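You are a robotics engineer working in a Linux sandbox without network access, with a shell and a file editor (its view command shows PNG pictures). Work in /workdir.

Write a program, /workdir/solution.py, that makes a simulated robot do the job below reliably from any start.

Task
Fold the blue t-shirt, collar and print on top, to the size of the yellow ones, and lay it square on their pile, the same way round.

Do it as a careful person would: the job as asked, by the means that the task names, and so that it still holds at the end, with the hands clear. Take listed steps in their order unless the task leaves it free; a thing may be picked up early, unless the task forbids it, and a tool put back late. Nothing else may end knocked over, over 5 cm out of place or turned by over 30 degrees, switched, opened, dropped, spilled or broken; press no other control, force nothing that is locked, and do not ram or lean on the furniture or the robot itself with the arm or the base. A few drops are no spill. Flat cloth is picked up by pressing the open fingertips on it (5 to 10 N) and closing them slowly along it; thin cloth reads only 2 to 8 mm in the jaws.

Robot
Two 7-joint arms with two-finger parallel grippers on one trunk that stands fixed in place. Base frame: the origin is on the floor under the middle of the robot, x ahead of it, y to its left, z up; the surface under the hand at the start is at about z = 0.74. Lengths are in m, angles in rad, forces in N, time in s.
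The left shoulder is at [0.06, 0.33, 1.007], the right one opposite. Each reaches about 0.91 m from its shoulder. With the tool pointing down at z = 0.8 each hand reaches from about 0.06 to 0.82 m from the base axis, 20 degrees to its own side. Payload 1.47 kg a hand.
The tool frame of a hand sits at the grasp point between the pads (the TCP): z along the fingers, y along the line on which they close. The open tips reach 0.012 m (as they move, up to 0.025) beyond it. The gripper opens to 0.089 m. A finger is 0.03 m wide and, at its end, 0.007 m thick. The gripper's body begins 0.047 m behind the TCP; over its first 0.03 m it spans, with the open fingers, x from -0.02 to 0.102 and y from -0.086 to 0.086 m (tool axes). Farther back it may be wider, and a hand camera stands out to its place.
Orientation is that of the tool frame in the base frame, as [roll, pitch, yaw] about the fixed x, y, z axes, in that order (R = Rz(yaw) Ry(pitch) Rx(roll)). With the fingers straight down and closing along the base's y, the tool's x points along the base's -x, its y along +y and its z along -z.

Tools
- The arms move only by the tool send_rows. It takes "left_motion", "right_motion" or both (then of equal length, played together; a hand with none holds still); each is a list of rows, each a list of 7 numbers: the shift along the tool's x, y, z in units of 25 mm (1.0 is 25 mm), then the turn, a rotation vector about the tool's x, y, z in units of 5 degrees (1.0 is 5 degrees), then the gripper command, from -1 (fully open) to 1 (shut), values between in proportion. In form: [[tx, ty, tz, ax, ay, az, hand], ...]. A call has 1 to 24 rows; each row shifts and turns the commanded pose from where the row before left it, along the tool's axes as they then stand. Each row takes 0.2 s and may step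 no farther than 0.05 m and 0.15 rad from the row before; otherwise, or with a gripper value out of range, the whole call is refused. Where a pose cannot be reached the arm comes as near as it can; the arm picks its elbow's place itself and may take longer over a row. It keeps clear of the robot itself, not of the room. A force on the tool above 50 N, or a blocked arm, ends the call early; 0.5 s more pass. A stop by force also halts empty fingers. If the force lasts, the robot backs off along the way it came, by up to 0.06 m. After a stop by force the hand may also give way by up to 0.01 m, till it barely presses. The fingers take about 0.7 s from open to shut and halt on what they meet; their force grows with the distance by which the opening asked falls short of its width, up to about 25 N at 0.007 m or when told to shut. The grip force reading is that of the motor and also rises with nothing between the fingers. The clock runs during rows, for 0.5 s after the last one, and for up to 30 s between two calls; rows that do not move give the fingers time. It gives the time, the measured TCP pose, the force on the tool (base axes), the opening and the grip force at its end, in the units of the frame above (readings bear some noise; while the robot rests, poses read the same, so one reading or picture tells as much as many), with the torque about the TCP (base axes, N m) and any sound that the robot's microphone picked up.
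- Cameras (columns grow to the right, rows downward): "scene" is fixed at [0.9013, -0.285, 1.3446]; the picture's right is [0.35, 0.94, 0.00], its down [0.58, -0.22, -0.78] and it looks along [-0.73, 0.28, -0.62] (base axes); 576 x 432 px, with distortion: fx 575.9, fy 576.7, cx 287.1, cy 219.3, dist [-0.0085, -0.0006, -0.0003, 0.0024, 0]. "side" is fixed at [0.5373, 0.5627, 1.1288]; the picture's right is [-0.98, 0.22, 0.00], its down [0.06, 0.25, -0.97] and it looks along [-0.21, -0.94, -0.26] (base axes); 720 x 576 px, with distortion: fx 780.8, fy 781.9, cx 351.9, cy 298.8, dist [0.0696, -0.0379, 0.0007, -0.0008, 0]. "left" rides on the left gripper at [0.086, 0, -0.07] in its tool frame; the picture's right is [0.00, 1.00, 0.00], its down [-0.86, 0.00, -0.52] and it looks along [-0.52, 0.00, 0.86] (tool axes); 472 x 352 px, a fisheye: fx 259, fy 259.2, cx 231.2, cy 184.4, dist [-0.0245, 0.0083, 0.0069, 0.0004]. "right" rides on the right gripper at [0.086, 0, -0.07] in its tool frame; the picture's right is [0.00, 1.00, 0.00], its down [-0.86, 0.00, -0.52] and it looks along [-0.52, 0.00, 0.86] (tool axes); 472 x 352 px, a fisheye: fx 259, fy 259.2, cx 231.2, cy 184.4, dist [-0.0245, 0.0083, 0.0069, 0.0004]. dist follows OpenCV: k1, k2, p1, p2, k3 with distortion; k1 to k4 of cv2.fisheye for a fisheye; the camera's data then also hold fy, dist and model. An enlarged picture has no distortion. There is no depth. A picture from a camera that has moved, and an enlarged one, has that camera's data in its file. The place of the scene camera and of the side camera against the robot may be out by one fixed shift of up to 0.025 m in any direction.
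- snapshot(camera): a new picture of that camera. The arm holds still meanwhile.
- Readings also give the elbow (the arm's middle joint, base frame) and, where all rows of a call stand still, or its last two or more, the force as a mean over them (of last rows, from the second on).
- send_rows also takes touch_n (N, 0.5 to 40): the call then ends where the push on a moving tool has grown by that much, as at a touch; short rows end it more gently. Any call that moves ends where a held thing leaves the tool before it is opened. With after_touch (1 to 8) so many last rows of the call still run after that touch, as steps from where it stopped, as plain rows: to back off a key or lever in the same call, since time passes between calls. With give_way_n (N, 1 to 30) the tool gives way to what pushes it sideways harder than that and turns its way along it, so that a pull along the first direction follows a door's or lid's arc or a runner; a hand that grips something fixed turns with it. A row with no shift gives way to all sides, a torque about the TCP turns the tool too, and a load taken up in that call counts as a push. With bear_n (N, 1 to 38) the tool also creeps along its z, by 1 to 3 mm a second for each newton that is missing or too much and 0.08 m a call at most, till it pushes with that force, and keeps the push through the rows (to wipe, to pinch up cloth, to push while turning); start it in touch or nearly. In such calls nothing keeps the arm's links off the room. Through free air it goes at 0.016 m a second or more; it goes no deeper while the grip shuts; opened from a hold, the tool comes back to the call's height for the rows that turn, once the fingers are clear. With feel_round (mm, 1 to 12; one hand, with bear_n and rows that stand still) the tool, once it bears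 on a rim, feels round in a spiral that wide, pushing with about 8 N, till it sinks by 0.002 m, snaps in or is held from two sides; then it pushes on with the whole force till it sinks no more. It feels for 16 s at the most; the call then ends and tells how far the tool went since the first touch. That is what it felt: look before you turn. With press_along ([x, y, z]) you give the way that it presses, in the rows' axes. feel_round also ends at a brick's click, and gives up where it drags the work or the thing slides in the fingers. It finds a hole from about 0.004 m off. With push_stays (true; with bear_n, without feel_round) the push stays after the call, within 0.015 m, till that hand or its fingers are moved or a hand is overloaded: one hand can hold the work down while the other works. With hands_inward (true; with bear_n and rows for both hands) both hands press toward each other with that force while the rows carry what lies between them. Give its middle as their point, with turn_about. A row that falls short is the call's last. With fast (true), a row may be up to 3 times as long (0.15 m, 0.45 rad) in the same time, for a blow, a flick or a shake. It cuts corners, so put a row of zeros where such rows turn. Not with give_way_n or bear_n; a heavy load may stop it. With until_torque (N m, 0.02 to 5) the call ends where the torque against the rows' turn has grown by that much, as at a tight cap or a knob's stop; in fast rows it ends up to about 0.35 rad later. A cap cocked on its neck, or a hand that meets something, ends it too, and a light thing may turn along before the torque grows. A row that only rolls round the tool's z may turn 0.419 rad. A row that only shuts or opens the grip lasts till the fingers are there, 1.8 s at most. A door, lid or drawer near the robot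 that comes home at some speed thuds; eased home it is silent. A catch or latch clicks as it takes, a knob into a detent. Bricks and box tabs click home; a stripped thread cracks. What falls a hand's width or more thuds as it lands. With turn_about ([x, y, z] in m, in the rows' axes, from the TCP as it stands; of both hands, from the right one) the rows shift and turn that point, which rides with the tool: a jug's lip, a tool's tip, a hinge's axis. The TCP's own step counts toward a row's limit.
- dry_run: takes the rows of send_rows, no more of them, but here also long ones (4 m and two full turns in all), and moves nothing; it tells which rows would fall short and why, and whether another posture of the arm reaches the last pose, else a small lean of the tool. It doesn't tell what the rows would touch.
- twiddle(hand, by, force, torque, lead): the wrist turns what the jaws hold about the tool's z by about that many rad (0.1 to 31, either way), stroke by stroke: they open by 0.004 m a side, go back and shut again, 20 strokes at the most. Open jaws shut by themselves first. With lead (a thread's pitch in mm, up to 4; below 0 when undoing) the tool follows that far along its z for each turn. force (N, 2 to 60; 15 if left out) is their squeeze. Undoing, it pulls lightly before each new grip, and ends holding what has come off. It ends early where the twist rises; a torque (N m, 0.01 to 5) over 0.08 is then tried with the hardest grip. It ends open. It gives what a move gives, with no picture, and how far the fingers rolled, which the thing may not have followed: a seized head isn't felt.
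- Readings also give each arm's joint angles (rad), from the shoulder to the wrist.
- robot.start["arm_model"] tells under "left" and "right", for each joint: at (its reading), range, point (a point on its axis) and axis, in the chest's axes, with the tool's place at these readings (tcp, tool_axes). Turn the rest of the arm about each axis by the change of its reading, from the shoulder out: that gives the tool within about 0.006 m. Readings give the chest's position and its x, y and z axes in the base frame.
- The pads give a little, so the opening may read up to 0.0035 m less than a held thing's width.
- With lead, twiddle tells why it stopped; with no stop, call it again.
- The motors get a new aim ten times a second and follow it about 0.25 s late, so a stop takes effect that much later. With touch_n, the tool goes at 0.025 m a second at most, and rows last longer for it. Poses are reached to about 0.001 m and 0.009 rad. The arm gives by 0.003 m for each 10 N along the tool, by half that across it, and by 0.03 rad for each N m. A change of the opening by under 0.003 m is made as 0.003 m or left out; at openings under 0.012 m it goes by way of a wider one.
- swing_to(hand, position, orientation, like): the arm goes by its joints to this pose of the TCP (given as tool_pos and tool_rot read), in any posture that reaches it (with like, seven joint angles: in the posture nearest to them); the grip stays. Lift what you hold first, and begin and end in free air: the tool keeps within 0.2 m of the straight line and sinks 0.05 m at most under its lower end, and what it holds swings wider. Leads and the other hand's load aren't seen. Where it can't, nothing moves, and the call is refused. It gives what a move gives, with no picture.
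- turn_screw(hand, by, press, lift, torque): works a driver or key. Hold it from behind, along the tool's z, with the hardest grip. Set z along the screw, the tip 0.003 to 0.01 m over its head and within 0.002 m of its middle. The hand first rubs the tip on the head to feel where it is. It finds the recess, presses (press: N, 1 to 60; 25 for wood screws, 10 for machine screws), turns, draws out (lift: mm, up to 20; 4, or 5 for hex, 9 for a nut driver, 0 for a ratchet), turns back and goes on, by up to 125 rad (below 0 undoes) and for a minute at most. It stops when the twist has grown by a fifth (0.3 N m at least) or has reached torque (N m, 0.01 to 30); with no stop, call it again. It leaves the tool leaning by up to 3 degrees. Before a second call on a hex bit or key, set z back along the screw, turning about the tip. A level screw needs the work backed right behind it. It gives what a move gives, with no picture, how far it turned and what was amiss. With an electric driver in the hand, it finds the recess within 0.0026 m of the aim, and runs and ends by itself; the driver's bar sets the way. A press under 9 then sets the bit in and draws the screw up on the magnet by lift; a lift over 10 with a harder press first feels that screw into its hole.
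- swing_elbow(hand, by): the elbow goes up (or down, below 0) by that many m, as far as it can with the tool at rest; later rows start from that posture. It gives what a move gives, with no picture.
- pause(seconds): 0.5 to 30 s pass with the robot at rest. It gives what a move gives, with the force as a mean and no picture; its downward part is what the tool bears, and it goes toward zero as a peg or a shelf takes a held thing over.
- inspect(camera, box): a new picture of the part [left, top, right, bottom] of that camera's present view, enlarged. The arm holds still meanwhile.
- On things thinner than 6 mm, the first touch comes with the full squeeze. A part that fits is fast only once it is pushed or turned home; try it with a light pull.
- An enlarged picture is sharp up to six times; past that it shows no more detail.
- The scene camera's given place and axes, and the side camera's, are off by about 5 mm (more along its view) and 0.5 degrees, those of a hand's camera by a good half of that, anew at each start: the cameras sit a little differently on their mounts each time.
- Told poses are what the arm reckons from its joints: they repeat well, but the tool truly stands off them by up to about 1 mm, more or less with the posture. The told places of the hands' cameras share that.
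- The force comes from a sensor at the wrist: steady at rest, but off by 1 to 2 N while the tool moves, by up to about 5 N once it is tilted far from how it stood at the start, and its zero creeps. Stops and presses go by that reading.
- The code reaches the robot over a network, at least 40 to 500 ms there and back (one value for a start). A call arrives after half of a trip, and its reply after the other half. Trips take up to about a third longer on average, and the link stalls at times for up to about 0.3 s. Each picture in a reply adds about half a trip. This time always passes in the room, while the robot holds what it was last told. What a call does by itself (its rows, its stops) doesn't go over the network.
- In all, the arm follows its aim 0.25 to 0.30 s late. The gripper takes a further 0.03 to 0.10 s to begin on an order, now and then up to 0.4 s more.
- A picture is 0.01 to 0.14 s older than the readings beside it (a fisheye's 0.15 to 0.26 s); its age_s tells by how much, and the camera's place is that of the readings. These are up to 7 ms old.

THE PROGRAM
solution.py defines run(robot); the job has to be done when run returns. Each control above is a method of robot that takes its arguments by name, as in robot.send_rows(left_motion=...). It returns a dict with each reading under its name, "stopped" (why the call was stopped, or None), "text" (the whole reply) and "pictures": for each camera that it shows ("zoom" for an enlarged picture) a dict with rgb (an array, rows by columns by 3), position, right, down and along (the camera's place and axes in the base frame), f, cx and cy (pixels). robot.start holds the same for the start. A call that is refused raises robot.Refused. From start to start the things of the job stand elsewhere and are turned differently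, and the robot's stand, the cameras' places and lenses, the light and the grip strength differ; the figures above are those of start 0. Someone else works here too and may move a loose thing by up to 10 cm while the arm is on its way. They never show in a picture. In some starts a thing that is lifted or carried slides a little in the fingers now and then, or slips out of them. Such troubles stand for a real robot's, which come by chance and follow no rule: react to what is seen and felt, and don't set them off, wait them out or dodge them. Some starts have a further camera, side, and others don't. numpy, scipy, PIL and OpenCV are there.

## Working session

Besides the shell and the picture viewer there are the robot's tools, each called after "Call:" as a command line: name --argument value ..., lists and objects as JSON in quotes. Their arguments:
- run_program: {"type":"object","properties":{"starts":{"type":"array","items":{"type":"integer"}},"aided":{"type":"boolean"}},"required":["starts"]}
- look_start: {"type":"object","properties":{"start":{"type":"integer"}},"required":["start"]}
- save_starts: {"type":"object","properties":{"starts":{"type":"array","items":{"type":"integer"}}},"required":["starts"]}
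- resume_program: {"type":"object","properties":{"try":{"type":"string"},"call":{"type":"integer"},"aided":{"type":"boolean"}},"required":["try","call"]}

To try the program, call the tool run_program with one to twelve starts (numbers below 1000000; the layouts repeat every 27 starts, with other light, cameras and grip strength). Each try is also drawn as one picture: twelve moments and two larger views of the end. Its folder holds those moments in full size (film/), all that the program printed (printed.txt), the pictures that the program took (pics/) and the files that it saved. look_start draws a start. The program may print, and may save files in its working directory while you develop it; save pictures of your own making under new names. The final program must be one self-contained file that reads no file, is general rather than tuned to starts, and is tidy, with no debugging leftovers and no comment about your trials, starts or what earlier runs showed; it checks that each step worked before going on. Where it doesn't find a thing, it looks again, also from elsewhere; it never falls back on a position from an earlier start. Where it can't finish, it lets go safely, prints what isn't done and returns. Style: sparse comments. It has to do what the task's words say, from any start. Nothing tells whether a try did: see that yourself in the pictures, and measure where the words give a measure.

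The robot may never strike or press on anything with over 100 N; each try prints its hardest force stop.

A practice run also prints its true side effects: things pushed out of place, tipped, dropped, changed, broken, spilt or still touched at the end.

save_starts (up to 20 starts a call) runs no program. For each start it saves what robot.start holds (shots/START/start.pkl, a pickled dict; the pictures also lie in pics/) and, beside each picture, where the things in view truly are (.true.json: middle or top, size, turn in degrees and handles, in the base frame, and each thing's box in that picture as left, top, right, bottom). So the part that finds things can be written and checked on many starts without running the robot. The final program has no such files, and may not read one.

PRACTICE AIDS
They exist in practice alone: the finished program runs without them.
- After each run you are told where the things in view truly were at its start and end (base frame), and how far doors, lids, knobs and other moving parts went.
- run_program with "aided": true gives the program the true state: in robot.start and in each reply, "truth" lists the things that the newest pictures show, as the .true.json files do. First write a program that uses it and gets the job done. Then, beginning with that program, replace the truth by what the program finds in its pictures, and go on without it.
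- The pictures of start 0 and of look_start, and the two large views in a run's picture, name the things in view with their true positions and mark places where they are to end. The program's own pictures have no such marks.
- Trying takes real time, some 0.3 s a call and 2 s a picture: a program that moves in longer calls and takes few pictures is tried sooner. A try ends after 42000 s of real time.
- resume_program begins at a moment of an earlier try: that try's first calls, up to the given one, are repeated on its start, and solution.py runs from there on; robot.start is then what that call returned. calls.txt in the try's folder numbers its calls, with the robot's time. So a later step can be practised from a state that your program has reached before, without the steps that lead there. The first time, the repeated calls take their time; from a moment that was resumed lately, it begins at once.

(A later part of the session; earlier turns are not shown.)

View /workdir/v/b.png

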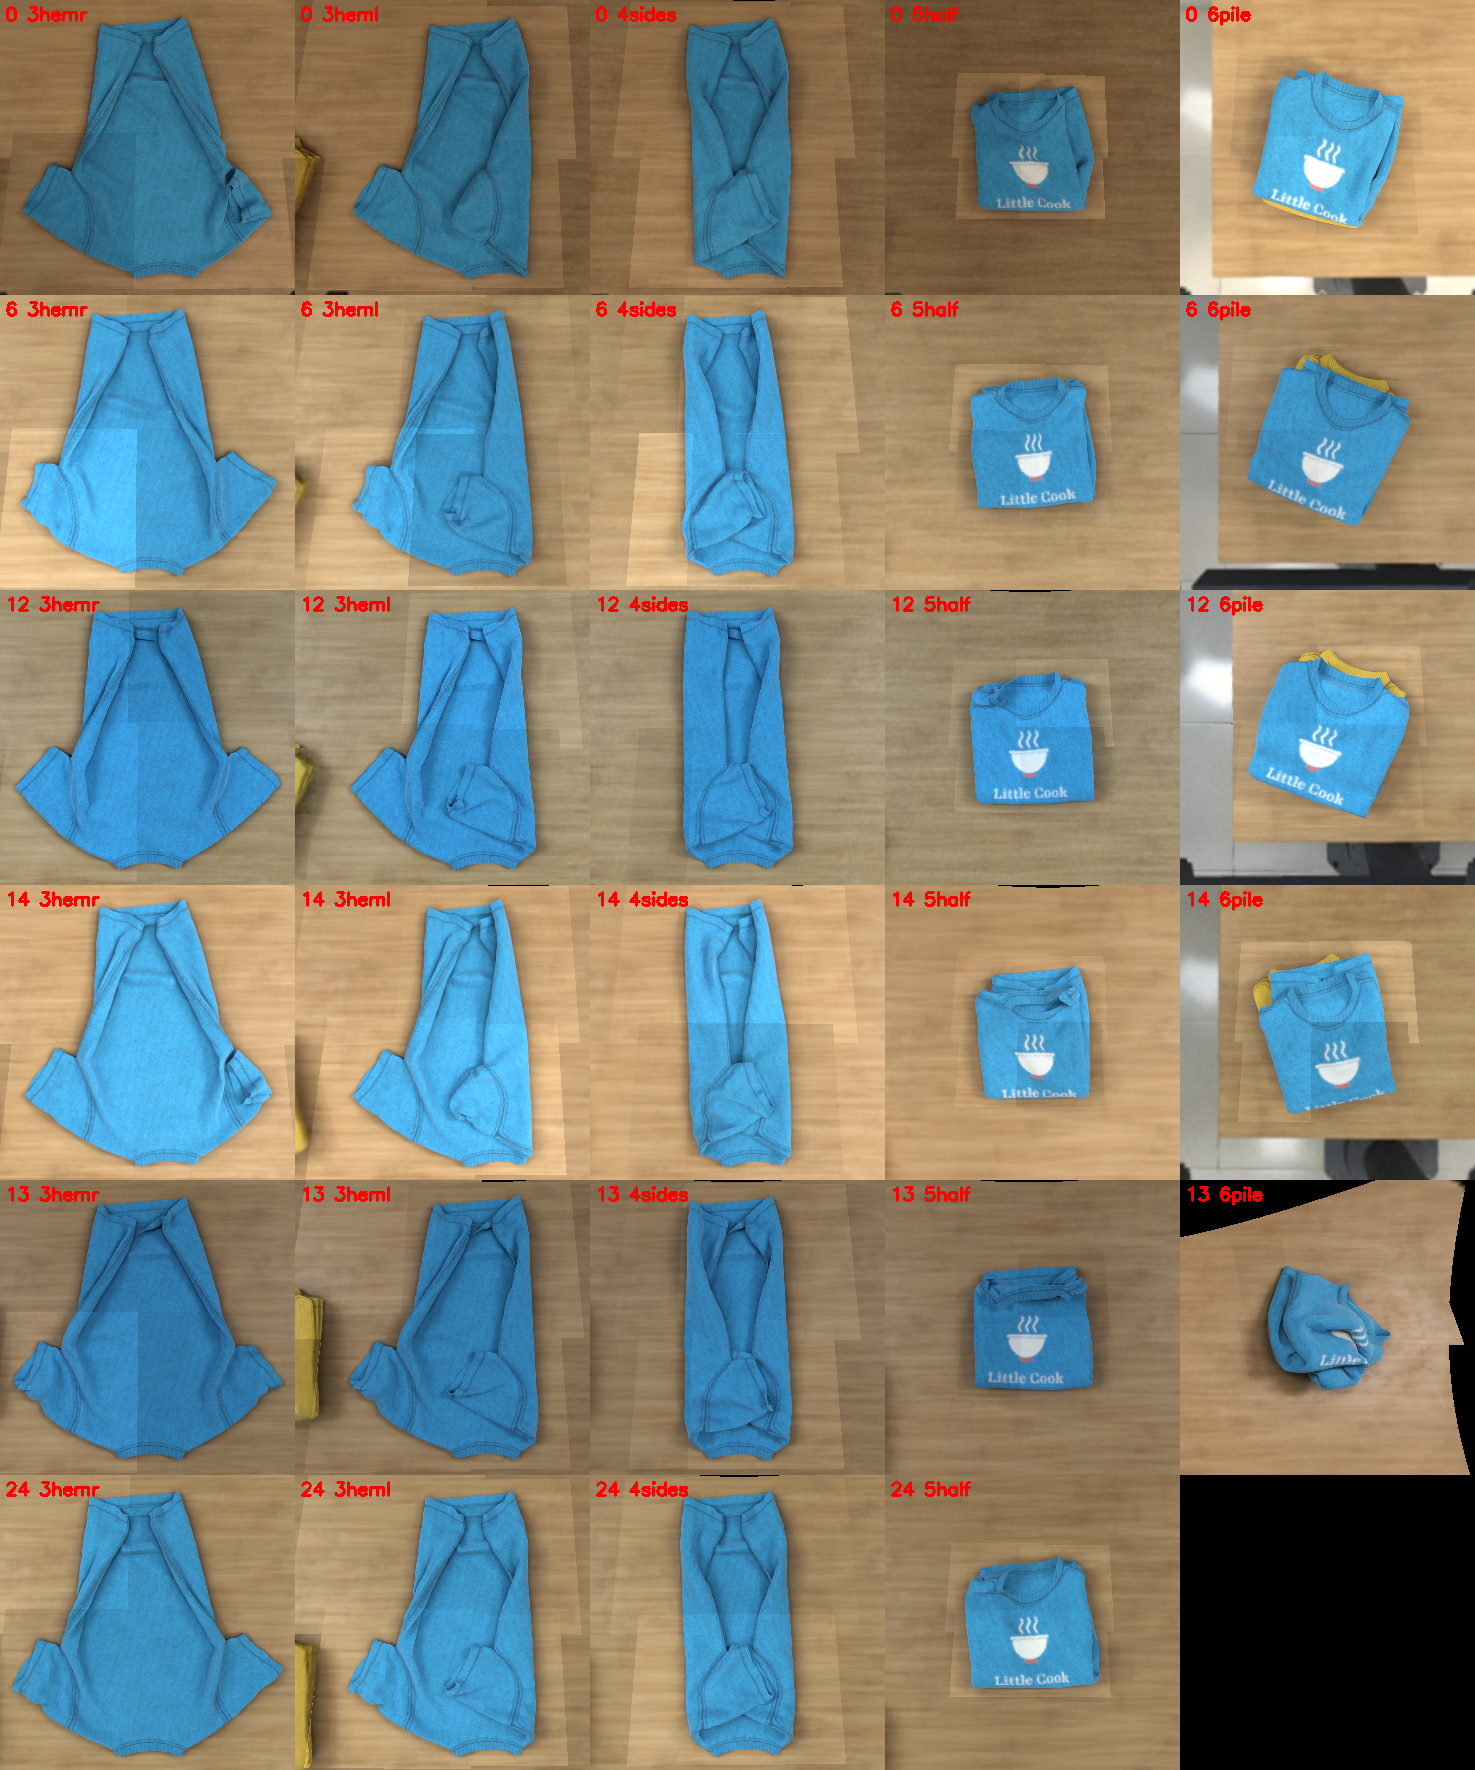

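View /workdir/v/a.png

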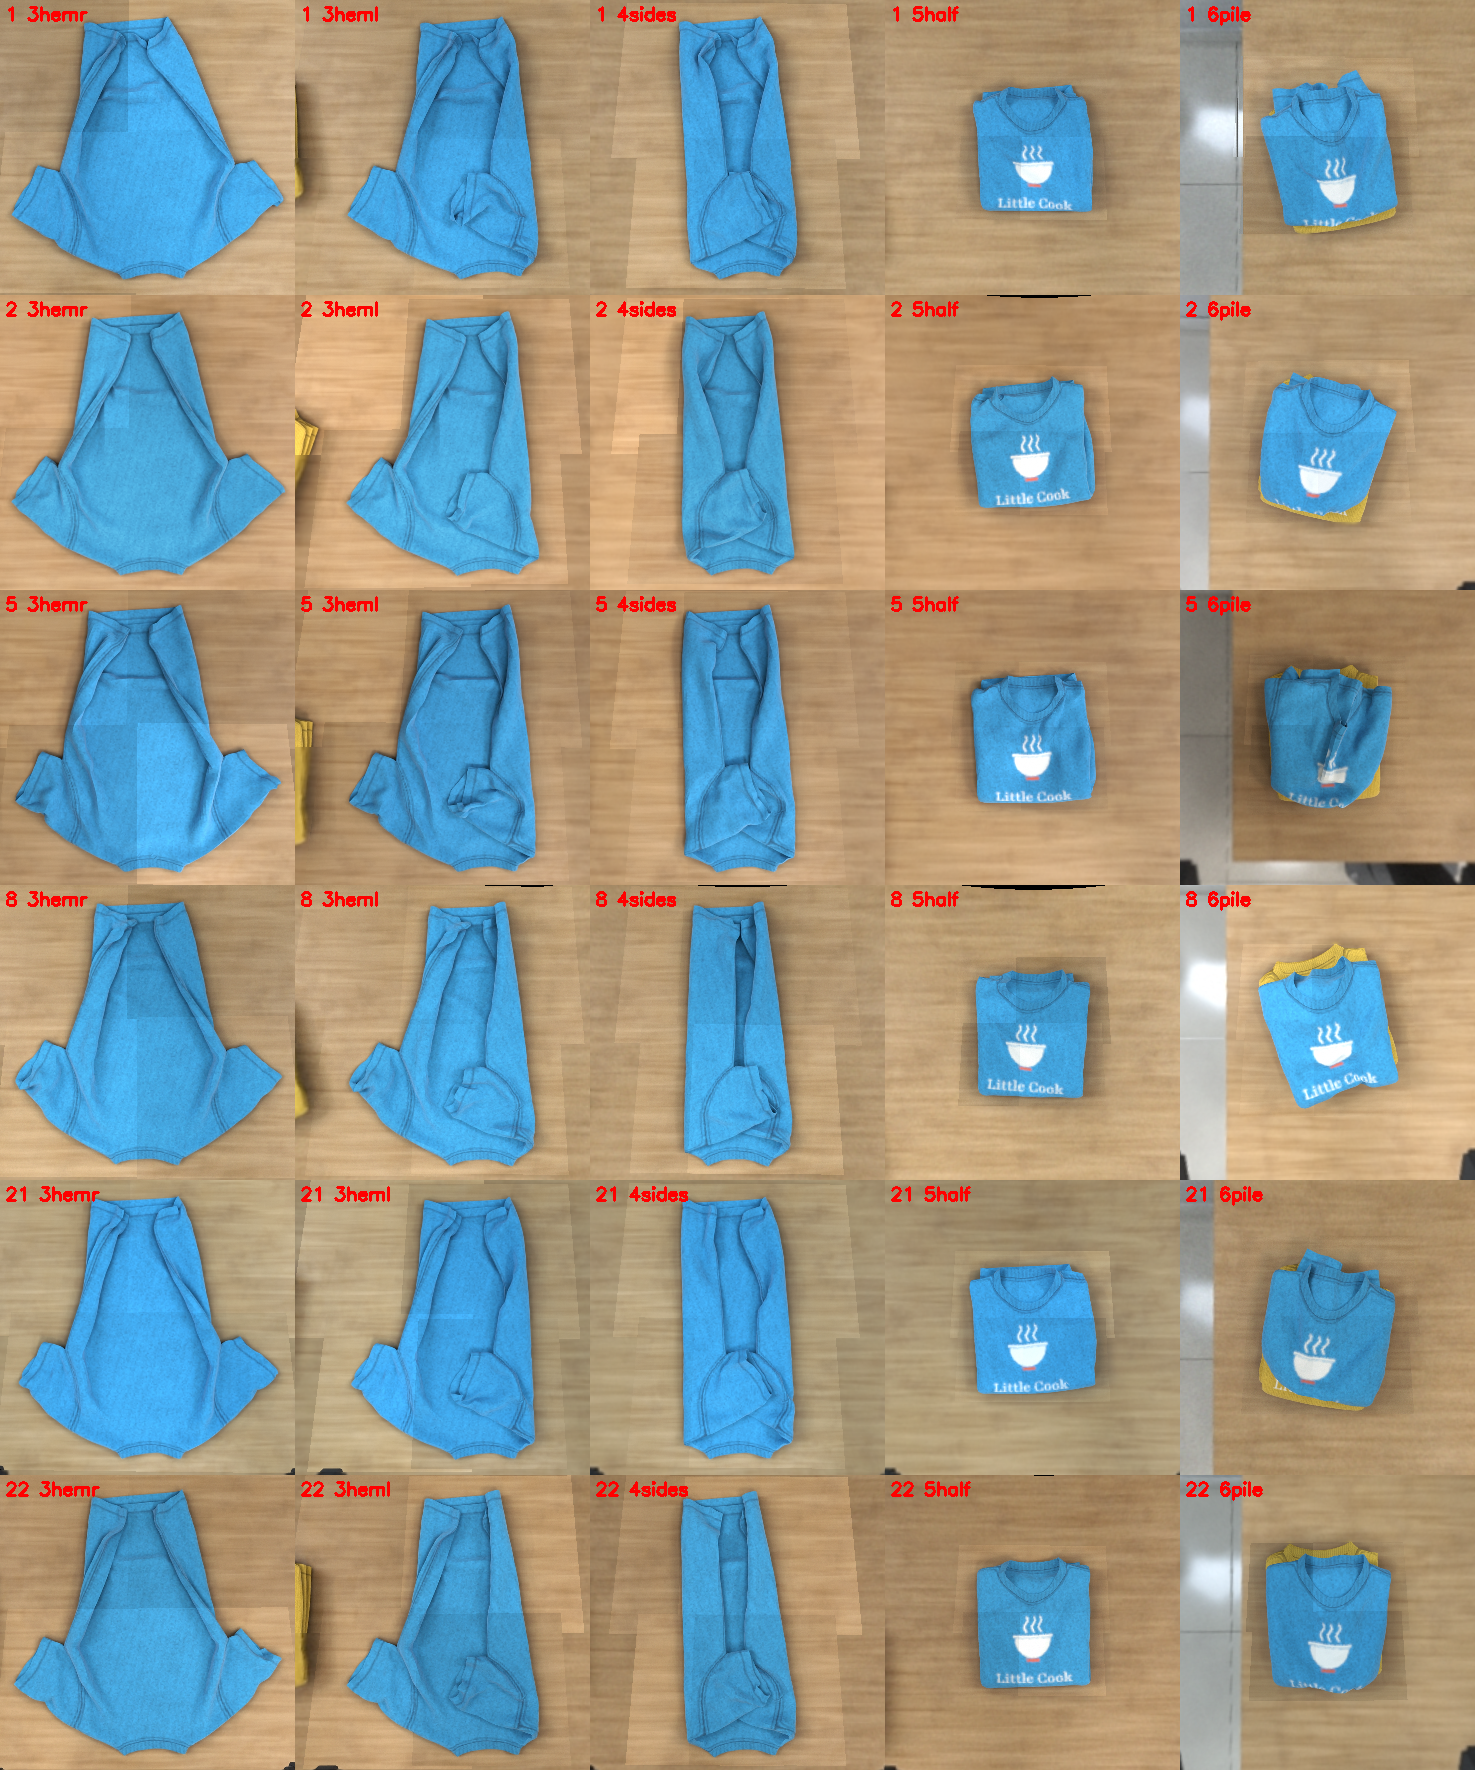

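```bash
cd /workdir; ls; cat src/base.py src/see.py
```

```text
cam.py
fake.py
fake4.py
mont.py
pics
runs
shots
solution.py
src
start0
sv.py
svc.py
v
import numpy as np
import cv2
from scipy import ndimage
from scipy.spatial.transform import Rotation

HANDS = ('left', 'right')
SIDE = {'left': 1, 'right': -1}
SHOULDER = {h: np.array([0.06, 0.33 * SIDE[h], 1.007]) for h in HANDS}
TIP = 0.025          # shut fingertips beyond the TCP
FULL = 0.089         # widest opening
WRIST_REACH = 0.625  # shoulder to wrist, with a margin
TABLE_Z = 0.74
HOME = {h: np.array([0.33, 0.47 * SIDE[h], 1.15]) for h in HANDS}


def unit(v):
    v = np.asarray(v, float)
    return v / (np.linalg.norm(v) + 1e-12)


def heading(angle):
    return np.array([np.cos(angle), np.sin(angle)])


def angle_of(v):
    return float(np.arctan2(v[1], v[0]))


def perp(v):
    return np.array([-v[1], v[0]])


def wrap(angle, period=2 * np.pi):
    return (angle + period / 2) % period - period / 2


def turned(v, angle):
    return np.cos(angle) * np.asarray(v) + np.sin(angle) * perp(v)


def at(xy, height):
    return np.array([xy[0], xy[1], TABLE_Z + height])


def dist(p, q):
    return float(np.linalg.norm(np.asarray(p) - np.asarray(q)))


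# ---------------------------------------------------------------- arms

def tool_axes(yaw, lean):
    """Fingers down and turned by yaw, then tipped so that they point toward the level vector lean (rad)."""
    tipped = Rotation.from_rotvec([lean[1], -lean[0], 0.0]) * Rotation.from_rotvec([0.0, 0.0, yaw])
    return tipped.as_matrix() @ np.diag([-1.0, 1.0, -1.0])


def azimuth(hand, p):
    return angle_of(np.asarray(p)[:2] - SHOULDER[hand][:2])


def wrist_span(hand, tip, lean):
    tilt = np.linalg.norm(lean)
    z = np.array([*(unit(lean) * np.sin(tilt)), -np.cos(tilt)])
    back = tip - 0.272 * z - SHOULDER[hand]
    along = back @ z
    return float(np.hypot(along, np.linalg.norm(back - along * z) - 0.076))


def lean_to_reach(hand, tip, lean=(0.0, 0.0), way=None):
    """That lean, with the least added along way (away from the shoulder by default) that brings tip within reach."""
    out = heading(azimuth(hand, tip))
    way = out if way is None else way * np.sign(way @ out)
    best = None
    for more in np.arange(0.0, 1.3, 0.025):
        tried = np.asarray(lean, float) + more * way
        span = wrist_span(hand, tip, tried)
        if best is not None and span > best[0]:
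            break
        best = span, tried
        if span <= WRIST_REACH:
            break
    return best[1]


class Pose:
    """Where the fingertips are, how the hand is turned and how wide it is open; None keeps or derives a value."""

    def __init__(self, tip=None, yaw=None, lean=None, width=None):
        self.tip, self.yaw, self.lean, self.width = tip, yaw, lean, width

    def after(self, hand, before):
        tip = before.tip if self.tip is None else np.asarray(self.tip, float)
        lean = self.lean
        if lean is None:
            lean = before.lean if self.tip is None else (0.0, 0.0)
        return Pose(tip, before.yaw if self.yaw is None else self.yaw, lean_to_reach(hand, tip, lean),
                    before.width if self.width is None else self.width)

    def toward(self, other, t):
        return Pose(*(a + t * (b - a) for a, b in zip(vars(self).values(), vars(other).values())))

    def frame(self):
        axes = tool_axes(self.yaw, self.lean)
        return self.tip - TIP * axes[:, 2], axes


def row_between(a, b):
    (p, r), (q, s) = a.frame(), b.frame()
    turn = Rotation.from_matrix(r.T @ s).as_rotvec()
    return [float(v) for v in (*(r.T @ (q - p) / 0.025), *(turn / np.radians(5)), np.clip(1 - 2 * b.width / FULL, -1, 1))]


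def body_of(hand, pose):
    """Balls (centres, radii) that cover the hand and its arm; the first ones are the hand's."""
    _, axes = pose.frame()
    y = pose.width / 2
    balls = np.array([[0, y, -0.012, 0.014], [0, -y, -0.012, 0.014], [0, y + 0.008, -0.04, 0.022], [0, -y - 0.008, -0.04, 0.022],
                      [0, y + 0.018, -0.075, 0.026], [0, -y - 0.018, -0.075, 0.026], [0.086, 0, -0.098, 0.028],
                      [0.05, 0, -0.125, 0.02], [-0.04, 0, -0.14, 0.028], [0, 0.05, -0.19, 0.02], [0, -0.05, -0.19, 0.02],
                      [0, 0.02, -0.115, 0.042], [0, -0.02, -0.115, 0.042], [0, 0, -0.165, 0.055],
                      [0, 0, -0.22, 0.06], [0, 0, -0.272, 0.06]])
    centres = pose.tip + balls[:, :3] @ axes.T
    shoulder, z = SHOULDER[hand], axes[:, 2]
    back = shoulder - centres[-1]
    wrist = centres[-1] + 0.076 * unit(back - (back @ z) * z)
    span, way = min(dist(wrist, shoulder), 0.648), unit(wrist - shoulder)
    along = (span ** 2 + 0.298 ** 2 - 0.351 ** 2) / (2 * span)
    elbow = shoulder + along * way + np.sqrt(max(0.298 ** 2 - along ** 2, 0)) * unit([0, 0, 1] - way[2] * way)
    return np.vstack([centres, np.linspace(wrist, elbow, 5)]), np.r_[balls[:, 3], np.linspace(0.065, 0.11, 5)]


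def gap_between(left, right):
    (a, ra), (b, rb) = body_of('left', left), body_of('right', right)
    return float((np.linalg.norm(a[:, None] - b, axis=-1) - ra[:, None] - rb).min())


def between(before, ways, step, turn):
    """All poses of the hands from before through their equally long ways, in steps of at most that size."""
    path = {h: [before[h]] for h in ways}
    for goals in zip(*ways.values()):
        goals = {h: g.after(h, path[h][-1]) for h, g in zip(ways, goals)}
        count = 1
        for h, g in goals.items():
            now = path[h][-1]
            tipping, turning = dist(g.lean, now.lean), abs(g.yaw - now.yaw)
            count = max(count, (dist(g.tip, now.tip) + TIP * tipping) / step,
                        (np.hypot(turning, tipping) + 0.3 * min(turning, tipping)) / turn)
        count = int(np.ceil(count))
        for h, g in goals.items():
            now = path[h][-1]
            path[h] += [now.toward(g, k / count) for k in range(1, count + 1)]
    return path


def least_gap(path, others):
    count = len(next(iter(path.values())))
    return min(gap_between(*(path[h][k] if h in path else others[h] for h in HANDS)) for k in range(min(1, count - 1), count))


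class Trouble(Exception):
    """A step did not work; the job goes on from a fresh look."""


class Arms:
    def __init__(self, robot):
        self.robot = robot
        self.last = robot.start
        self.asked = {h: self.opening(h) if self.opening(h) > 0.025 else 0.0 for h in HANDS}

    def call(self, name, **args):
        reply = getattr(self.robot, name)(**args)
        if 'left_tool_pos' in reply:
            self.last = reply
        return reply

    def opening(self, hand):
        return self.last[hand + '_width']

    def force(self, hand):
        return np.array(self.last[hand + '_contact_force'])

    def pose(self, hand):
        axes = Rotation.from_euler('xyz', self.last[hand + '_tool_rot']).as_matrix()
        z = axes[:, 2]
        tip = np.array(self.last[hand + '_tool_pos']) + TIP * z
        lean = unit(z[:2]) * np.arccos(np.clip(-z[2], -1, 1))
        rest = Rotation.from_rotvec([-lean[1], lean[0], 0.0]).as_matrix() @ axes
        near = azimuth(hand, tip) + SIDE[hand] * (np.pi - 0.3 + self.last[hand + '_joint angles'][6])
        return Pose(tip, near + wrap(angle_of(-rest[:, 0]) - near), lean, self.asked[hand])

    def poses(self):
        return {h: self.pose(h) for h in HANDS}

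    def send(self, rows, **options):
        for i in range(0, len(next(iter(rows.values()))), 24):
            part = {h: r[i:i + 24] for h, r in rows.items()}
            reply = self.call('send_rows', **{h + '_motion': r for h, r in part.items()}, **options)
            for h, r in part.items():
                self.asked[h] = (1 - r[-1][6]) * FULL / 2
            if reply.get('stopped'):
                break
        return reply

    def move(self, ways, step=0.048, turn=0.14, **options):
        """ways: for each hand an equally long list of poses."""
        now = self.poses()
        path = between(now, ways, step, turn)
        if least_gap(path, now) < min(0.0, gap_between(*now.values()) - 0.003):
            raise Trouble('the arms would meet')
        return self.send({h: [row_between(a, b) for a, b in zip(p, p[1:])] for h, p in path.items()}, **options)

    def jaws(self, hands, widths, **options):
        return self.send({h: [[0.0] * 6 + [float(1 - 2 * w / FULL)] for w in widths] for h in hands}, **options)


# ---------------------------------------------------------------- pictures

def project(cam, points):
    d = np.asarray(points, float) - cam['position']
    x, y, z = (d @ np.asarray(cam[k]) for k in ('right', 'down', 'along'))
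    if cam.get('model') == 'fisheye':
        r = np.hypot(x, y) + 1e-12
        t = np.arctan2(r, z)
        scale = t * np.polyval([*cam['dist'][3::-1], 1.0], t * t) / r
    else:
        scale = 1 / np.maximum(z, 1e-6)
    return np.stack([cam['cx'] + cam['f'] * x * scale, cam['cy'] + cam.get('fy', cam['f']) * y * scale], -1)


class Grid:
    """A level raster over the table; rows run along x and columns along y."""

    def __init__(self, low, high, cell):
        self.low, self.cell = np.array(low, float), cell
        self.shape = tuple(int(n) for n in np.ceil((np.array(high) - self.low) / cell))

    def xy(self, index):
        return self.low + np.asarray(index) * self.cell

    def index(self, xy):
        return (np.asarray(xy) - self.low) / self.cell

    def points(self, mask):
        return self.xy(np.argwhere(mask))

    def sample(self, image, xy, order=1):
        index = np.moveaxis(self.index(xy), -1, 0)
        return ndimage.map_coordinates(image.astype(np.float32), index, order=order, mode='constant')

    def fill(self, polygon):
        mask = np.zeros(self.shape, np.uint8)
        cv2.fillPoly(mask, [np.round(self.index(polygon)[:, ::-1] * 16).astype(np.int32)], 1, shift=4)
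        return mask > 0

    def view(self, cam, height, image=None):
        """The picture as seen on the level plane at that height, and where it covers the raster."""
        cells = self.xy(np.moveaxis(np.indices(self.shape), 0, -1))
        uv = project(cam, np.dstack([cells, np.full(self.shape, TABLE_Z + height)])).astype(np.float32)
        image = cam['rgb'] if image is None else image
        inside = (uv >= 1).all(-1) & (uv[..., 0] < image.shape[1] - 2) & (uv[..., 1] < image.shape[0] - 2)
        return cv2.remap(image, uv[..., 0], uv[..., 1], cv2.INTER_LINEAR), inside


def hand_cover(cam, tool, width):
    """Pixels of a hand camera's picture that its own fingers and palm may hide."""
    position, axes = tool
    y = width / 2
    cover = np.zeros(cam['rgb'].shape[:2], np.uint8)
    boxes = [((-0.03, 0.03), (-0.09, 0.09), (-0.069, -0.055))]
    for s in (-1, 1):
        boxes.append(((-0.02, 0.02), (s * (y - 0.004), s * (y + 0.018)), (-0.04, 0.030 - 0.15 * width)))
        boxes.append(((-0.02, 0.02), (s * (y - 0.004), s * (y + 0.045)), (-0.06, -0.012)))
    for box in boxes:
        corners = np.stack(np.meshgrid(*box), -1).reshape(-1, 3) @ axes.T + position
        uv = np.clip(project(cam, corners), -5000, 5000).astype(np.int32)
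        cv2.fillConvexPoly(cover, cv2.convexHull(uv), 1)
    return cover > 0


def shares(rgb):
    rgb = rgb.astype(np.float32)
    return np.moveaxis(rgb / (rgb.sum(-1, keepdims=True) + 12), -1, 0)


def is_blue(rgb):
    r, g, b = shares(rgb)
    return (b - r > 0.12) & (g > r)


def is_warm(rgb):
    r, g, b = shares(rgb)
    return (r - b > 0.075) & (g > b)


def biggest(mask):
    labels, count = ndimage.label(mask)
    return labels == 1 + np.argmax(np.bincount(labels.ravel())[1:]) if count else mask


def near_edge(cam, cover):
    """The table's near edge as x = offset + slope * y, or None where the picture doesn't show it."""
    grid = Grid((0.1, -0.8), (0.75, 0.8), 0.004)
    rgb, inside = grid.view(cam, 0.0)
    clear = inside & (grid.view(cam, 0.0, cover.astype(np.uint8))[0] == 0)
    rgb = cv2.blur(rgb, (3, 3))
    r, g, b = shares(rgb)
    warm = is_warm(rgb) & clear
    if not warm.any():
        return None
    wood = biggest(ndimage.binary_opening(warm & (r - b > 0.6 * np.median((r - b)[warm])), iterations=2))
    bare = clear & ~wood & ~ndimage.binary_dilation(is_blue(rgb), iterations=3)
    first = wood.argmax(0)
    found = [grid.xy((i - 0.5, j)) for j, i in enumerate(first) if i > 6 and bare[i - 6:i, j].all()]
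    if len(found) < 30:
        return None
    x, y = np.transpose(found)
    keep = np.abs(x - np.percentile(x, 35)) < 0.02
    for limit in (0.012, 0.006):
        if keep.sum() < 20:
            return None
        slope, offset = np.polyfit(y[keep], x[keep], 1)
        keep = np.abs(offset + slope * y - x) < limit
    return offset, slope


def is_yellow(rgb, valid):
    r, g, b = shares(cv2.blur(rgb, (3, 3)))
    depth = (g - b) / (g + 1e-3)
    warm = is_warm(rgb) & valid
    return warm & (depth > np.percentile(depth[warm], 30) + 0.15) if warm.any() else warm
```

```bash
cd /workdir; cat src/act.py src/dev.py src/e6.py
```

```text
# ---------------------------------------------------------------- handling cloth

def yaw_for(hand, xy, closing, camera_side):
    """The yaw that closes the jaws along that direction, with the camera as near to that side as the wrist allows."""
    yaws = [angle_of(closing) + (k + 0.5) * np.pi for k in range(-4, 4)]
    yaws = [y for y in yaws if 0.3 < SIDE[hand] * (y - azimuth(hand, xy)) < 5.55]
    return max(yaws, key=lambda y: -heading(y) @ camera_side)


def travel(arms, goals):
    """Brings the empty hands to poses in free air, and a hand without a goal out of the way."""
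    now = arms.poses()
    goals = {h: goals.get(h, Pose(HOME[h])) for h in HANDS}
    close = dist(now['left'].tip, now['right'].tip) < 0.35
    up = {h: Pose([p.tip[0], p.tip[1] + 0.06 * SIDE[h] * close, max(p.tip[2], TABLE_Z + 0.16)]) for h, p in now.items()}
    homeward = {h: [up[h], Pose(HOME[h]), Pose(None, goals[h].yaw), goals[h]] for h in HANDS}
    for ways in ({h: [up[h], goals[h]] for h in HANDS}, homeward):
        if least_gap(between(now, ways, 0.048, 0.14), now) > min(0.03, gap_between(*now.values()) - 0.003):
            break
    reply = arms.move(ways)
    for h, goal in goals.items():
        if dist(arms.pose(h).tip, goal.tip) > 0.03:
            raise Trouble(f'the {h} hand did not get to its place: {reply["stopped"]}')


def lowest(pose):
    """How far the lowest corner of the fingers lies under the point between their tips."""
    axes = tool_axes(pose.yaw, pose.lean)
    return abs(axes[2, 0]) * 0.015 + abs(axes[2, 1]) * (pose.width / 2 + 0.006)


def pinch(arms, grips, floor=0.0, press=7):
    """grips: for each hand a pose with a level tip. Presses the open fingertips on the cloth and closes them."""
    poses = {}
    for h, g in grips.items():
        sideways = heading(g.yaw)
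        way = sideways if abs(sideways @ heading(azimuth(h, g.tip))) > 0.8 else None
        poses[h] = Pose(g.tip, g.yaw, lean_to_reach(h, at(g.tip, 0.02), (0, 0) if g.lean is None else g.lean, way), g.width)
    apart = 0.1 * (len(grips) - 1)
    travel(arms, {h: Pose(at(p.tip + [0, apart * SIDE[h]], floor + 0.18), p.yaw, p.lean, p.width) for h, p in poses.items()})
    arms.move({h: [Pose(at(p.tip, floor + lowest(p) + z), None, p.lean) for z in (0.06, 0.015, 0.005)] for h, p in poses.items()})
    width = max(p.width for p in poses.values())
    arms.jaws(list(grips), [width] * 4 + [width / 2, 0.0], bear_n=press)
    say('PINCH', {h: (p.tip.round(3), round(p.yaw, 2), p.lean.round(2), arms.opening(h)) for h, p in poses.items()}, 'gap %.3f' % gap_between(*arms.poses().values()))
    return all(arms.opening(h) > 0.0016 for h in grips)


def stretch(arms, force, most=0.62):
    """Draws the hands apart until the cloth is taut; gives their distance with it just so."""
    tips = {h: arms.pose(h).tip for h in HANDS}
    middle, line = (tips['left'] + tips['right']) / 2, unit(tips['left'] - tips['right'])
    span = min(most, dist(*tips.values()) + 0.2)
    arms.move({h: [Pose(middle + SIDE[h] * line * span / 2)] for h in HANDS}, step=0.005, touch_n=force)
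    return dist(arms.pose('left').tip, arms.pose('right').tip) - 0.006


def release(arms, hands, width=0.035, sweep=(0.0, 0.0)):
    """Opens the jaws, brushes on along sweep so that the pinched end falls flat, and rises."""
    sweep, ways = np.array([*sweep, 0.0]), {}
    for h in hands:
        p = arms.pose(h)
        steps = ((0, 0.002, 0.6 * width), (0, 0.004, width), (0.5, 0.005, width), (1, 0.008, width), (1.5, 0.12, width))
        ways[h] = [Pose(p.tip + k * sweep + [0, 0, z], None, p.lean, w) for k, z, w in steps]
    arms.move(ways)


def arc(start, end, rise, last, count=6):
    """Points (level place, height) of a half ellipse that turns a flap over."""
    turns = np.arange(1, count + 1) / count * np.pi
    return [(start + (end - start) * (1 - np.cos(t)) / 2, 0.004 + rise * np.sin(t) + last * t / np.pi) for t in turns]


import time, pickle, traceback
_T = [time.time()]
_LOG = open('log.txt', 'w')
def say(*a):
    print(*a, file=_LOG, flush=True)
def shirt(r):
    t = [t for t in r.get('truth') or [] if 'blue' in t['name']]
    return t[0] if t else None
class Logged:
    def __init__(self, robot):
        self.r, self.start, self.n = robot, robot.start, 0
        self.Refused = robot.Refused
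    def __getattr__(self, name):
        def f(**kw):
            r = getattr(self.r, name)(**kw)
            self.n += 1
            _T.append(time.time())
            g = lambda k: ' '.join('%.3f' % v for v in np.atleast_1d(r[k]))
            if 'left_tool_pos' in r:
                extra = [l for l in r['text'].split('\n') if not l.startswith(('clock', 'left_', 'right_', 'chest', 'left joints', 'right joints'))]
                n = max([len(v) for k, v in kw.items() if k.endswith('_motion')] + [0])
                say('%3d %s[%d] t=%.1f real=%.0f L %s w%.4f F%s | R %s w%.4f F%s %s' % (self.n, name[:5], n, r['clock'], _T[-1] - _T[-2], g('left_tool_pos'), r['left_width'], r['left_contact_force'], g('right_tool_pos'), r['right_width'], r['right_contact_force'], extra or ''))
            elif name == 'dry_run':
                say('%3d dry' % self.n, r['text'][:400])
            return r
        return f

D = np.radians
HEAPS = {0:(0.548,-0.095),1:(0.587,-0.058),2:(0.501,0.045),5:(0.529,-0.01),6:(0.46,-0.067),8:(0.483,-0.006),13:(0.573,-0.076),14:(0.494,-0.03),22:(0.437,0.064),24:(0.631,-0.028),12:(0.527,-0.113),21:(0.528,0.14)}
PILES = {0:(0.468,0.174,-16),13:(0.509,0.165,2),1:(0.61,0.265,10),2:(0.508,0.323,-14),5:(0.476,0.31,2),6:(0.428,0.229,-24),8:(0.496,0.293,18),9:(0.639,0.275,-17),14:(0.494,0.244,16),22:(0.548,0.327,4),23:(0.496,0.275,26),24:(0.467,0.254,2),12:(0.453,0.194,-21),21:(0.56,0.383,-11)}
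# hem inset, hands, scoop lean, depth, drag
VAR = {1:(0.006,1,0.9,0.03,1),2:(0.010,1,0.9,0.045,0),5:(0.006,1,0,0.004,1),8:(0.010,1,0,0.012,0),21:(0.006,1,0.9,0.045,1),22:(0.010,1,0.7,0.03,0),
       0:(0.006,2,0,0.006,1),6:(0.010,2,0,0.012,0),12:(0.006,2,0,0.006,0),13:(0.010,2,0.7,0.025,1),14:(0.006,2,0,0.012,1),24:(0.010,2,0.7,0.025,0)}
GRID = Grid((0.15, -0.6), (1.0, 0.7), 0.002)
X, Y = np.array([1.0, 0]), np.array([0, 1.0])

def survey(a, xy, tag, hand='right', height=0.004):
    travel(a, {hand: Pose([xy[0] - 0.05, xy[1], 1.16], D(180) * SIDE[hand], (0.3, 0), FULL)})
    a.call('pause', seconds=0.5)
    r = a.call('snapshot', camera=hand)
    cam = r['pictures'][hand]
    m = biggest(is_blue(cam['rgb']))
    v, u = np.nonzero(m)
    cams = [cam]
    u0, u1, v0, v1 = max(u.min() - 8, 0), min(u.max() + 8, 471), max(v.min() - 8, 0), min(v.max() + 8, 351)
    um, vm = (u0 + u1) // 2, (v0 + v1) // 2
    for box in ([u0, v0, um + 8, vm + 8], [um - 8, v0, u1, vm + 8], [u0, vm - 8, um + 8, v1], [um - 8, vm - 8, u1, v1]):
        cams.append(a.call('inspect', camera=hand, box=[int(k) for k in box])['pictures']['zoom'])
    t = shirt(r)
    say('SURVEY', tag, t)
    pickle.dump(dict(cams=cams, truth=r.get('truth'), tool=a.pose(hand).frame()), open('sv_%s.pkl' % tag, 'wb'))
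    rgb, inside = GRID.view(cam, height)
    return t, GRID.points(biggest(is_blue(rgb) & inside)), cam

def shots(a, *more):
    for cam in ('scene', 'side') + more:
        if cam in a.robot.start['pictures']:
            a.call('snapshot', camera=cam)

def extreme(pts, d, band=0.005):
    k = pts @ d
    p = pts[k > k.max() - band].mean(0)
    return p + (k.max() - p @ d) * d

def run(robot):
    try:
        body(Logged(robot))
    except Exception:
        say(traceback.format_exc()); print(traceback.format_exc()[-200:])

def body(robot):
    a = Arms(robot)
    tr = shirt(robot.start)
    c = np.array(tr['centre'])[:2]
    n = min(HEAPS, key=lambda n: dist(c, HEAPS[n]))
    hem_in, hands, scoop, depth, drag = VAR[n]
    pile, pu = np.array(PILES[n][:2]), heading(D(PILES[n][2]))
    _, _, cam = survey(a, c, '0heap')
    e = near_edge(cam, hand_cover(cam, a.pose('right').frame(), FULL))
    edge = e[0] if e else 0.2
    yc = min(-0.03, min((pile + s * 0.115 * pu + t * 0.095 * perp(pu))[1] for s in (-1, 1) for t in (-1, 1)) - 0.26)
    say('variant', n, VAR[n], 'edge', edge, 'yc', yc)
    oc = np.array(tr['own_corners'])[2:, :2]
    oc = oc[np.argsort(-oc[:, 1])]
    th = angle_of(oc[0] - oc[1]) - np.pi / 2
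    G = {h: Pose(p + 0.008 * unit(c - p), yaw_for(h, p, perp(c - p), unit(p - c)), None, 0.04) for h, p in zip(HANDS, oc)}
    pinch(a, G)
    a.move({h: [Pose(at(G[h].tip, 0.08)), Pose([0.5, yc + SIDE[h] * 0.15, 1.0], G[h].yaw - th), Pose([0.42, yc + SIDE[h] * 0.18, 1.12])] for h in HANDS})
    w = stretch(a, 3.5)
    x1 = max(0.65, edge + 0.36)
    a.move({h: [Pose([x, yc + SIDE[h] * w / 2, z]) for x, z in ((x1 - 0.35, 1.08), (x1 - 0.05, 0.78), (x1, 0.752))] for h in HANDS}, step=0.04)
    release(a, HANDS, 0.04)

    for attempt in range(2):
        t, pts, _ = survey(a, (x1 - 0.12, yc), '1lay')
        pts = pts[pts[:, 0] < pts[:, 0].min() + 0.12]
        oc = [extreme(pts, unit(-X + SIDE[h] * Y)) for h in HANDS]
        v = unit(oc[0] - oc[1]); u = -perp(v)
        G = {h: Pose(p - (hem_in + 0.006 * attempt) * unit(-u + SIDE[h] * v), angle_of(u) + SIDE[h] * D(45), None, 0.034) for h, p in zip(HANDS, oc)}
        if pinch(a, G):
            break
        release(a, HANDS)
    x1 = max(0.72, edge + 0.47)
    x0 = x1 - 0.45
    a.move({h: [Pose(at(G[h].tip + 0.04 * u, 0.12)), Pose([0.5, yc + SIDE[h] * 0.14, 1.1], SIDE[h] * D(90)), Pose([0.5, yc + SIDE[h] * 0.14, 1.22])] for h in HANDS})
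    w = stretch(a, 2.5)
    say('span', w)
    a.move({h: [Pose([x0, yc + SIDE[h] * w / 2, 1.2])] for h in HANDS}, step=0.025)
    a.move({h: [Pose([x, yc + SIDE[h] * w / 2, z], SIDE[h] * D(yaw)) for x, z, yaw in ((x1 - 0.05, 0.78, 120), (x1, 0.755, 135))] for h in HANDS}, step=0.04)
    o, u, v = np.array([x1 + 0.005, yc]), X, Y
    for h in ('right', 'left'):
        s = SIDE[h]
        p = a.pose(h).tip[:2]
        q = np.array([x1, yc + s * (2 * 0.089 - w / 2 + 0.008)])
        a.move({h: [Pose(at(xy, z + 0.006), s * D(135 + 15 * (i + 1))) for i, (xy, z) in enumerate(arc(p, q, 0.045, 0.008))]}, step=0.03)
        release(a, [h], 0.035, 0.012 * unit(X - s * Y))
        if h == 'right':
            a.move({h: [Pose(HOME[h])]})
    for h in ('right', 'left'):
        s = SIDE[h]
        for attempt in range(2):
            t, pts, _ = survey(a, o - 0.2 * u, '3hem' + h[0])
            if h == 'right':
                neck = np.array(t['neck'][:2])
                far = pts[(pts - o) @ u > -0.05]
                hem = o + (far @ v).mean() * v - (o @ v) * v
                u = unit(hem - neck); v = perp(u)
            p = extreme(pts[(pts - neck) @ u < 0.22], s * v) - (0.005 + 0.007 * attempt) * s * v
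            if pinch(a, {h: Pose(p, yaw_for(h, p, v, X), None, 0.032)}):
                break
            release(a, [h])
        q = neck + 0.095 * u + s * (2 * 0.089 - 0.24 + 0.018) * v
        a.move({h: [Pose(at(xy, z)) for xy, z in arc(p, q, 0.105, 0.014)]}, step=0.03)
        release(a, [h], 0.032, -s * v * 0.02)

    def pair(xy, z, turn=0.0, lean=(0, 0)):
        out = {}
        for h in G:
            d = turned(G[h].tip - m, turn)
            out[h] = Pose(at(xy + d, z), G[h].yaw + turn, np.array(lean) - 0.22 * unit(d))
        return out
    def follow(way, step):
        poses = [pair(*w) for w in way]
        a.move({h: [p[h] for p in poses] for h in G}, step=step)

    for attempt in range(2):
        t, pts, _ = survey(a, o - 0.2 * u, '4sides')
        uu, vv = (pts - neck) @ u, (pts - neck) @ v
        mid = (np.percentile(vv[uu < 0.12], 1) + np.percentile(vv[uu < 0.12], 99)) / 2
        end = lambda y: neck + y * v + uu[np.abs(vv - y) < 0.012].min() * u
        G = {h: Pose(end(mid + SIDE[h] * 0.068) + (0.016 + 0.006 * attempt) * u, angle_of(u) + SIDE[h] * D(250), -0.22 * SIDE[h] * v, 0.045) for h in HANDS}
        if pinch(a, G):
            break
        release(a, HANDS, 0.045)
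    m = (G['left'].tip + G['right'].tip) / 2
    run_ = 2 * (0.205 - (m - neck) @ u) - 0.025
    follow(arc(m, m + u * run_, 0.40 * run_, 0.024, 8), 0.035)
    release(a, HANDS, 0.045, 0.02 * u)
    t, pts, _ = survey(a, o - 0.1 * u, '5half', height=0.015)
    shots(a)

    uu, vv = (pts - neck) @ u, (pts - neck) @ v
    mid = (np.percentile(vv, 1) + np.percentile(vv, 99)) / 2
    offs = {'left': 0.0} if hands == 1 else {'left': 0.068, 'right': -0.068}
    if scoop:
        width = 0.06
        G = {h: Pose(end(mid + y), angle_of(u) + SIDE[h] * D(270), scoop * u - 0.22 * np.sign(y) * v, width) for h, y in offs.items()}
        if hands == 1:
            G['left'].yaw = yaw_for('left', G['left'].tip, u, Y)
        back = width / 2 * np.cos(scoop)
        low = {h: lowest(g) + 0.001 for h, g in G.items()}
        travel(a, {h: Pose(at(g.tip - 0.03 * u + 0.1 * (hands - 1) * SIDE[h] * Y, 0.18), g.yaw, g.lean, width) for h, g in G.items()})
        a.move({h: [Pose(at(g.tip + (back - 0.02) * u, low[h] + z), None, g.lean) for z in (0.05, 0.01, 0.0)] for h, g in G.items()})
        a.move({h: [Pose(at(g.tip + (back + depth) * u, low[h]), None, g.lean)] for h, g in G.items()}, step=0.012)
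        shots(a, 'left')
        a.move({h: [Pose(at(g.tip + (depth + back * k) * u, 0.001 + lowest(Pose(None, g.yaw, g.lean, width * k))), None, g.lean, width * k) for k in (0.75, 0.5, 0.25)] for h, g in G.items()})
        a.jaws(list(G), [0, 0])
        say('SCOOP', [a.opening(h) for h in G])
        for g in G.values():
            g.tip = g.tip + depth * u
        eaten = depth
    else:
        G = {h: Pose(end(mid + y) + depth * u, angle_of(u) + SIDE[h] * D(270) if hands == 2 else yaw_for(h, end(mid), u, Y), -0.22 * np.sign(y) * v, 0.05) for h, y in offs.items()}
        pinch(a, G, 0.003)
        eaten = depth + 0.005
    shots(a, 'left')
    m = np.mean([g.tip for g in G.values()], 0)
    turn = wrap(angle_of(pu) - angle_of(u))
    far, near = pile + 0.115 * pu, pile - 0.115 * pu
    hang = 0.235 - eaten
    follow([(m, 0.04, 0, scoop * u), (m + 0.05 * u, 0.15, 0, 0.6 * scoop * u), (m + 0.12 * u, hang + 0.075, 0), (far + 0.03 * drag * pu, hang + 0.075, turn)], 0.03)
    shots(a)
    room = np.clip((near[0] - 0.2) / 0.25, 0.3, 1) * scoop * pu
    way = [(far + 0.035 * pu, hang + 0.015, turn), (far - 0.03 * pu, hang + 0.015, turn)] if drag else [(far + 0.005 * pu, hang + 0.042, turn), (far - 0.03 * pu, hang + 0.025, turn)]
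    follow(way + [(near + (eaten + 0.03) * pu, 0.085, turn, room), (near + eaten * pu, 0.056, turn, room)], 0.025)
    shots(a)
    if scoop:
        ways = {}
        for h in G:
            p = a.pose(h)
            rise = lambda w_: lowest(Pose(None, p.yaw, p.lean, w_)) - lowest(Pose(None, p.yaw, p.lean, 0.01))
            ways[h] = [Pose(p.tip + [0, 0, rise(0.04)], None, p.lean, 0.04), Pose(p.tip + [*(-(depth + 0.02) * pu), rise(0.04) + 0.005], None, p.lean), Pose(p.tip + [*(-(depth + 0.03) * pu), 0.12], None, p.lean)]
        a.move(ways, step=0.02)
    else:
        release(a, list(G), 0.05, -0.01 * pu)
    survey(a, pile, '6pile', 'left')
    shots(a)
```

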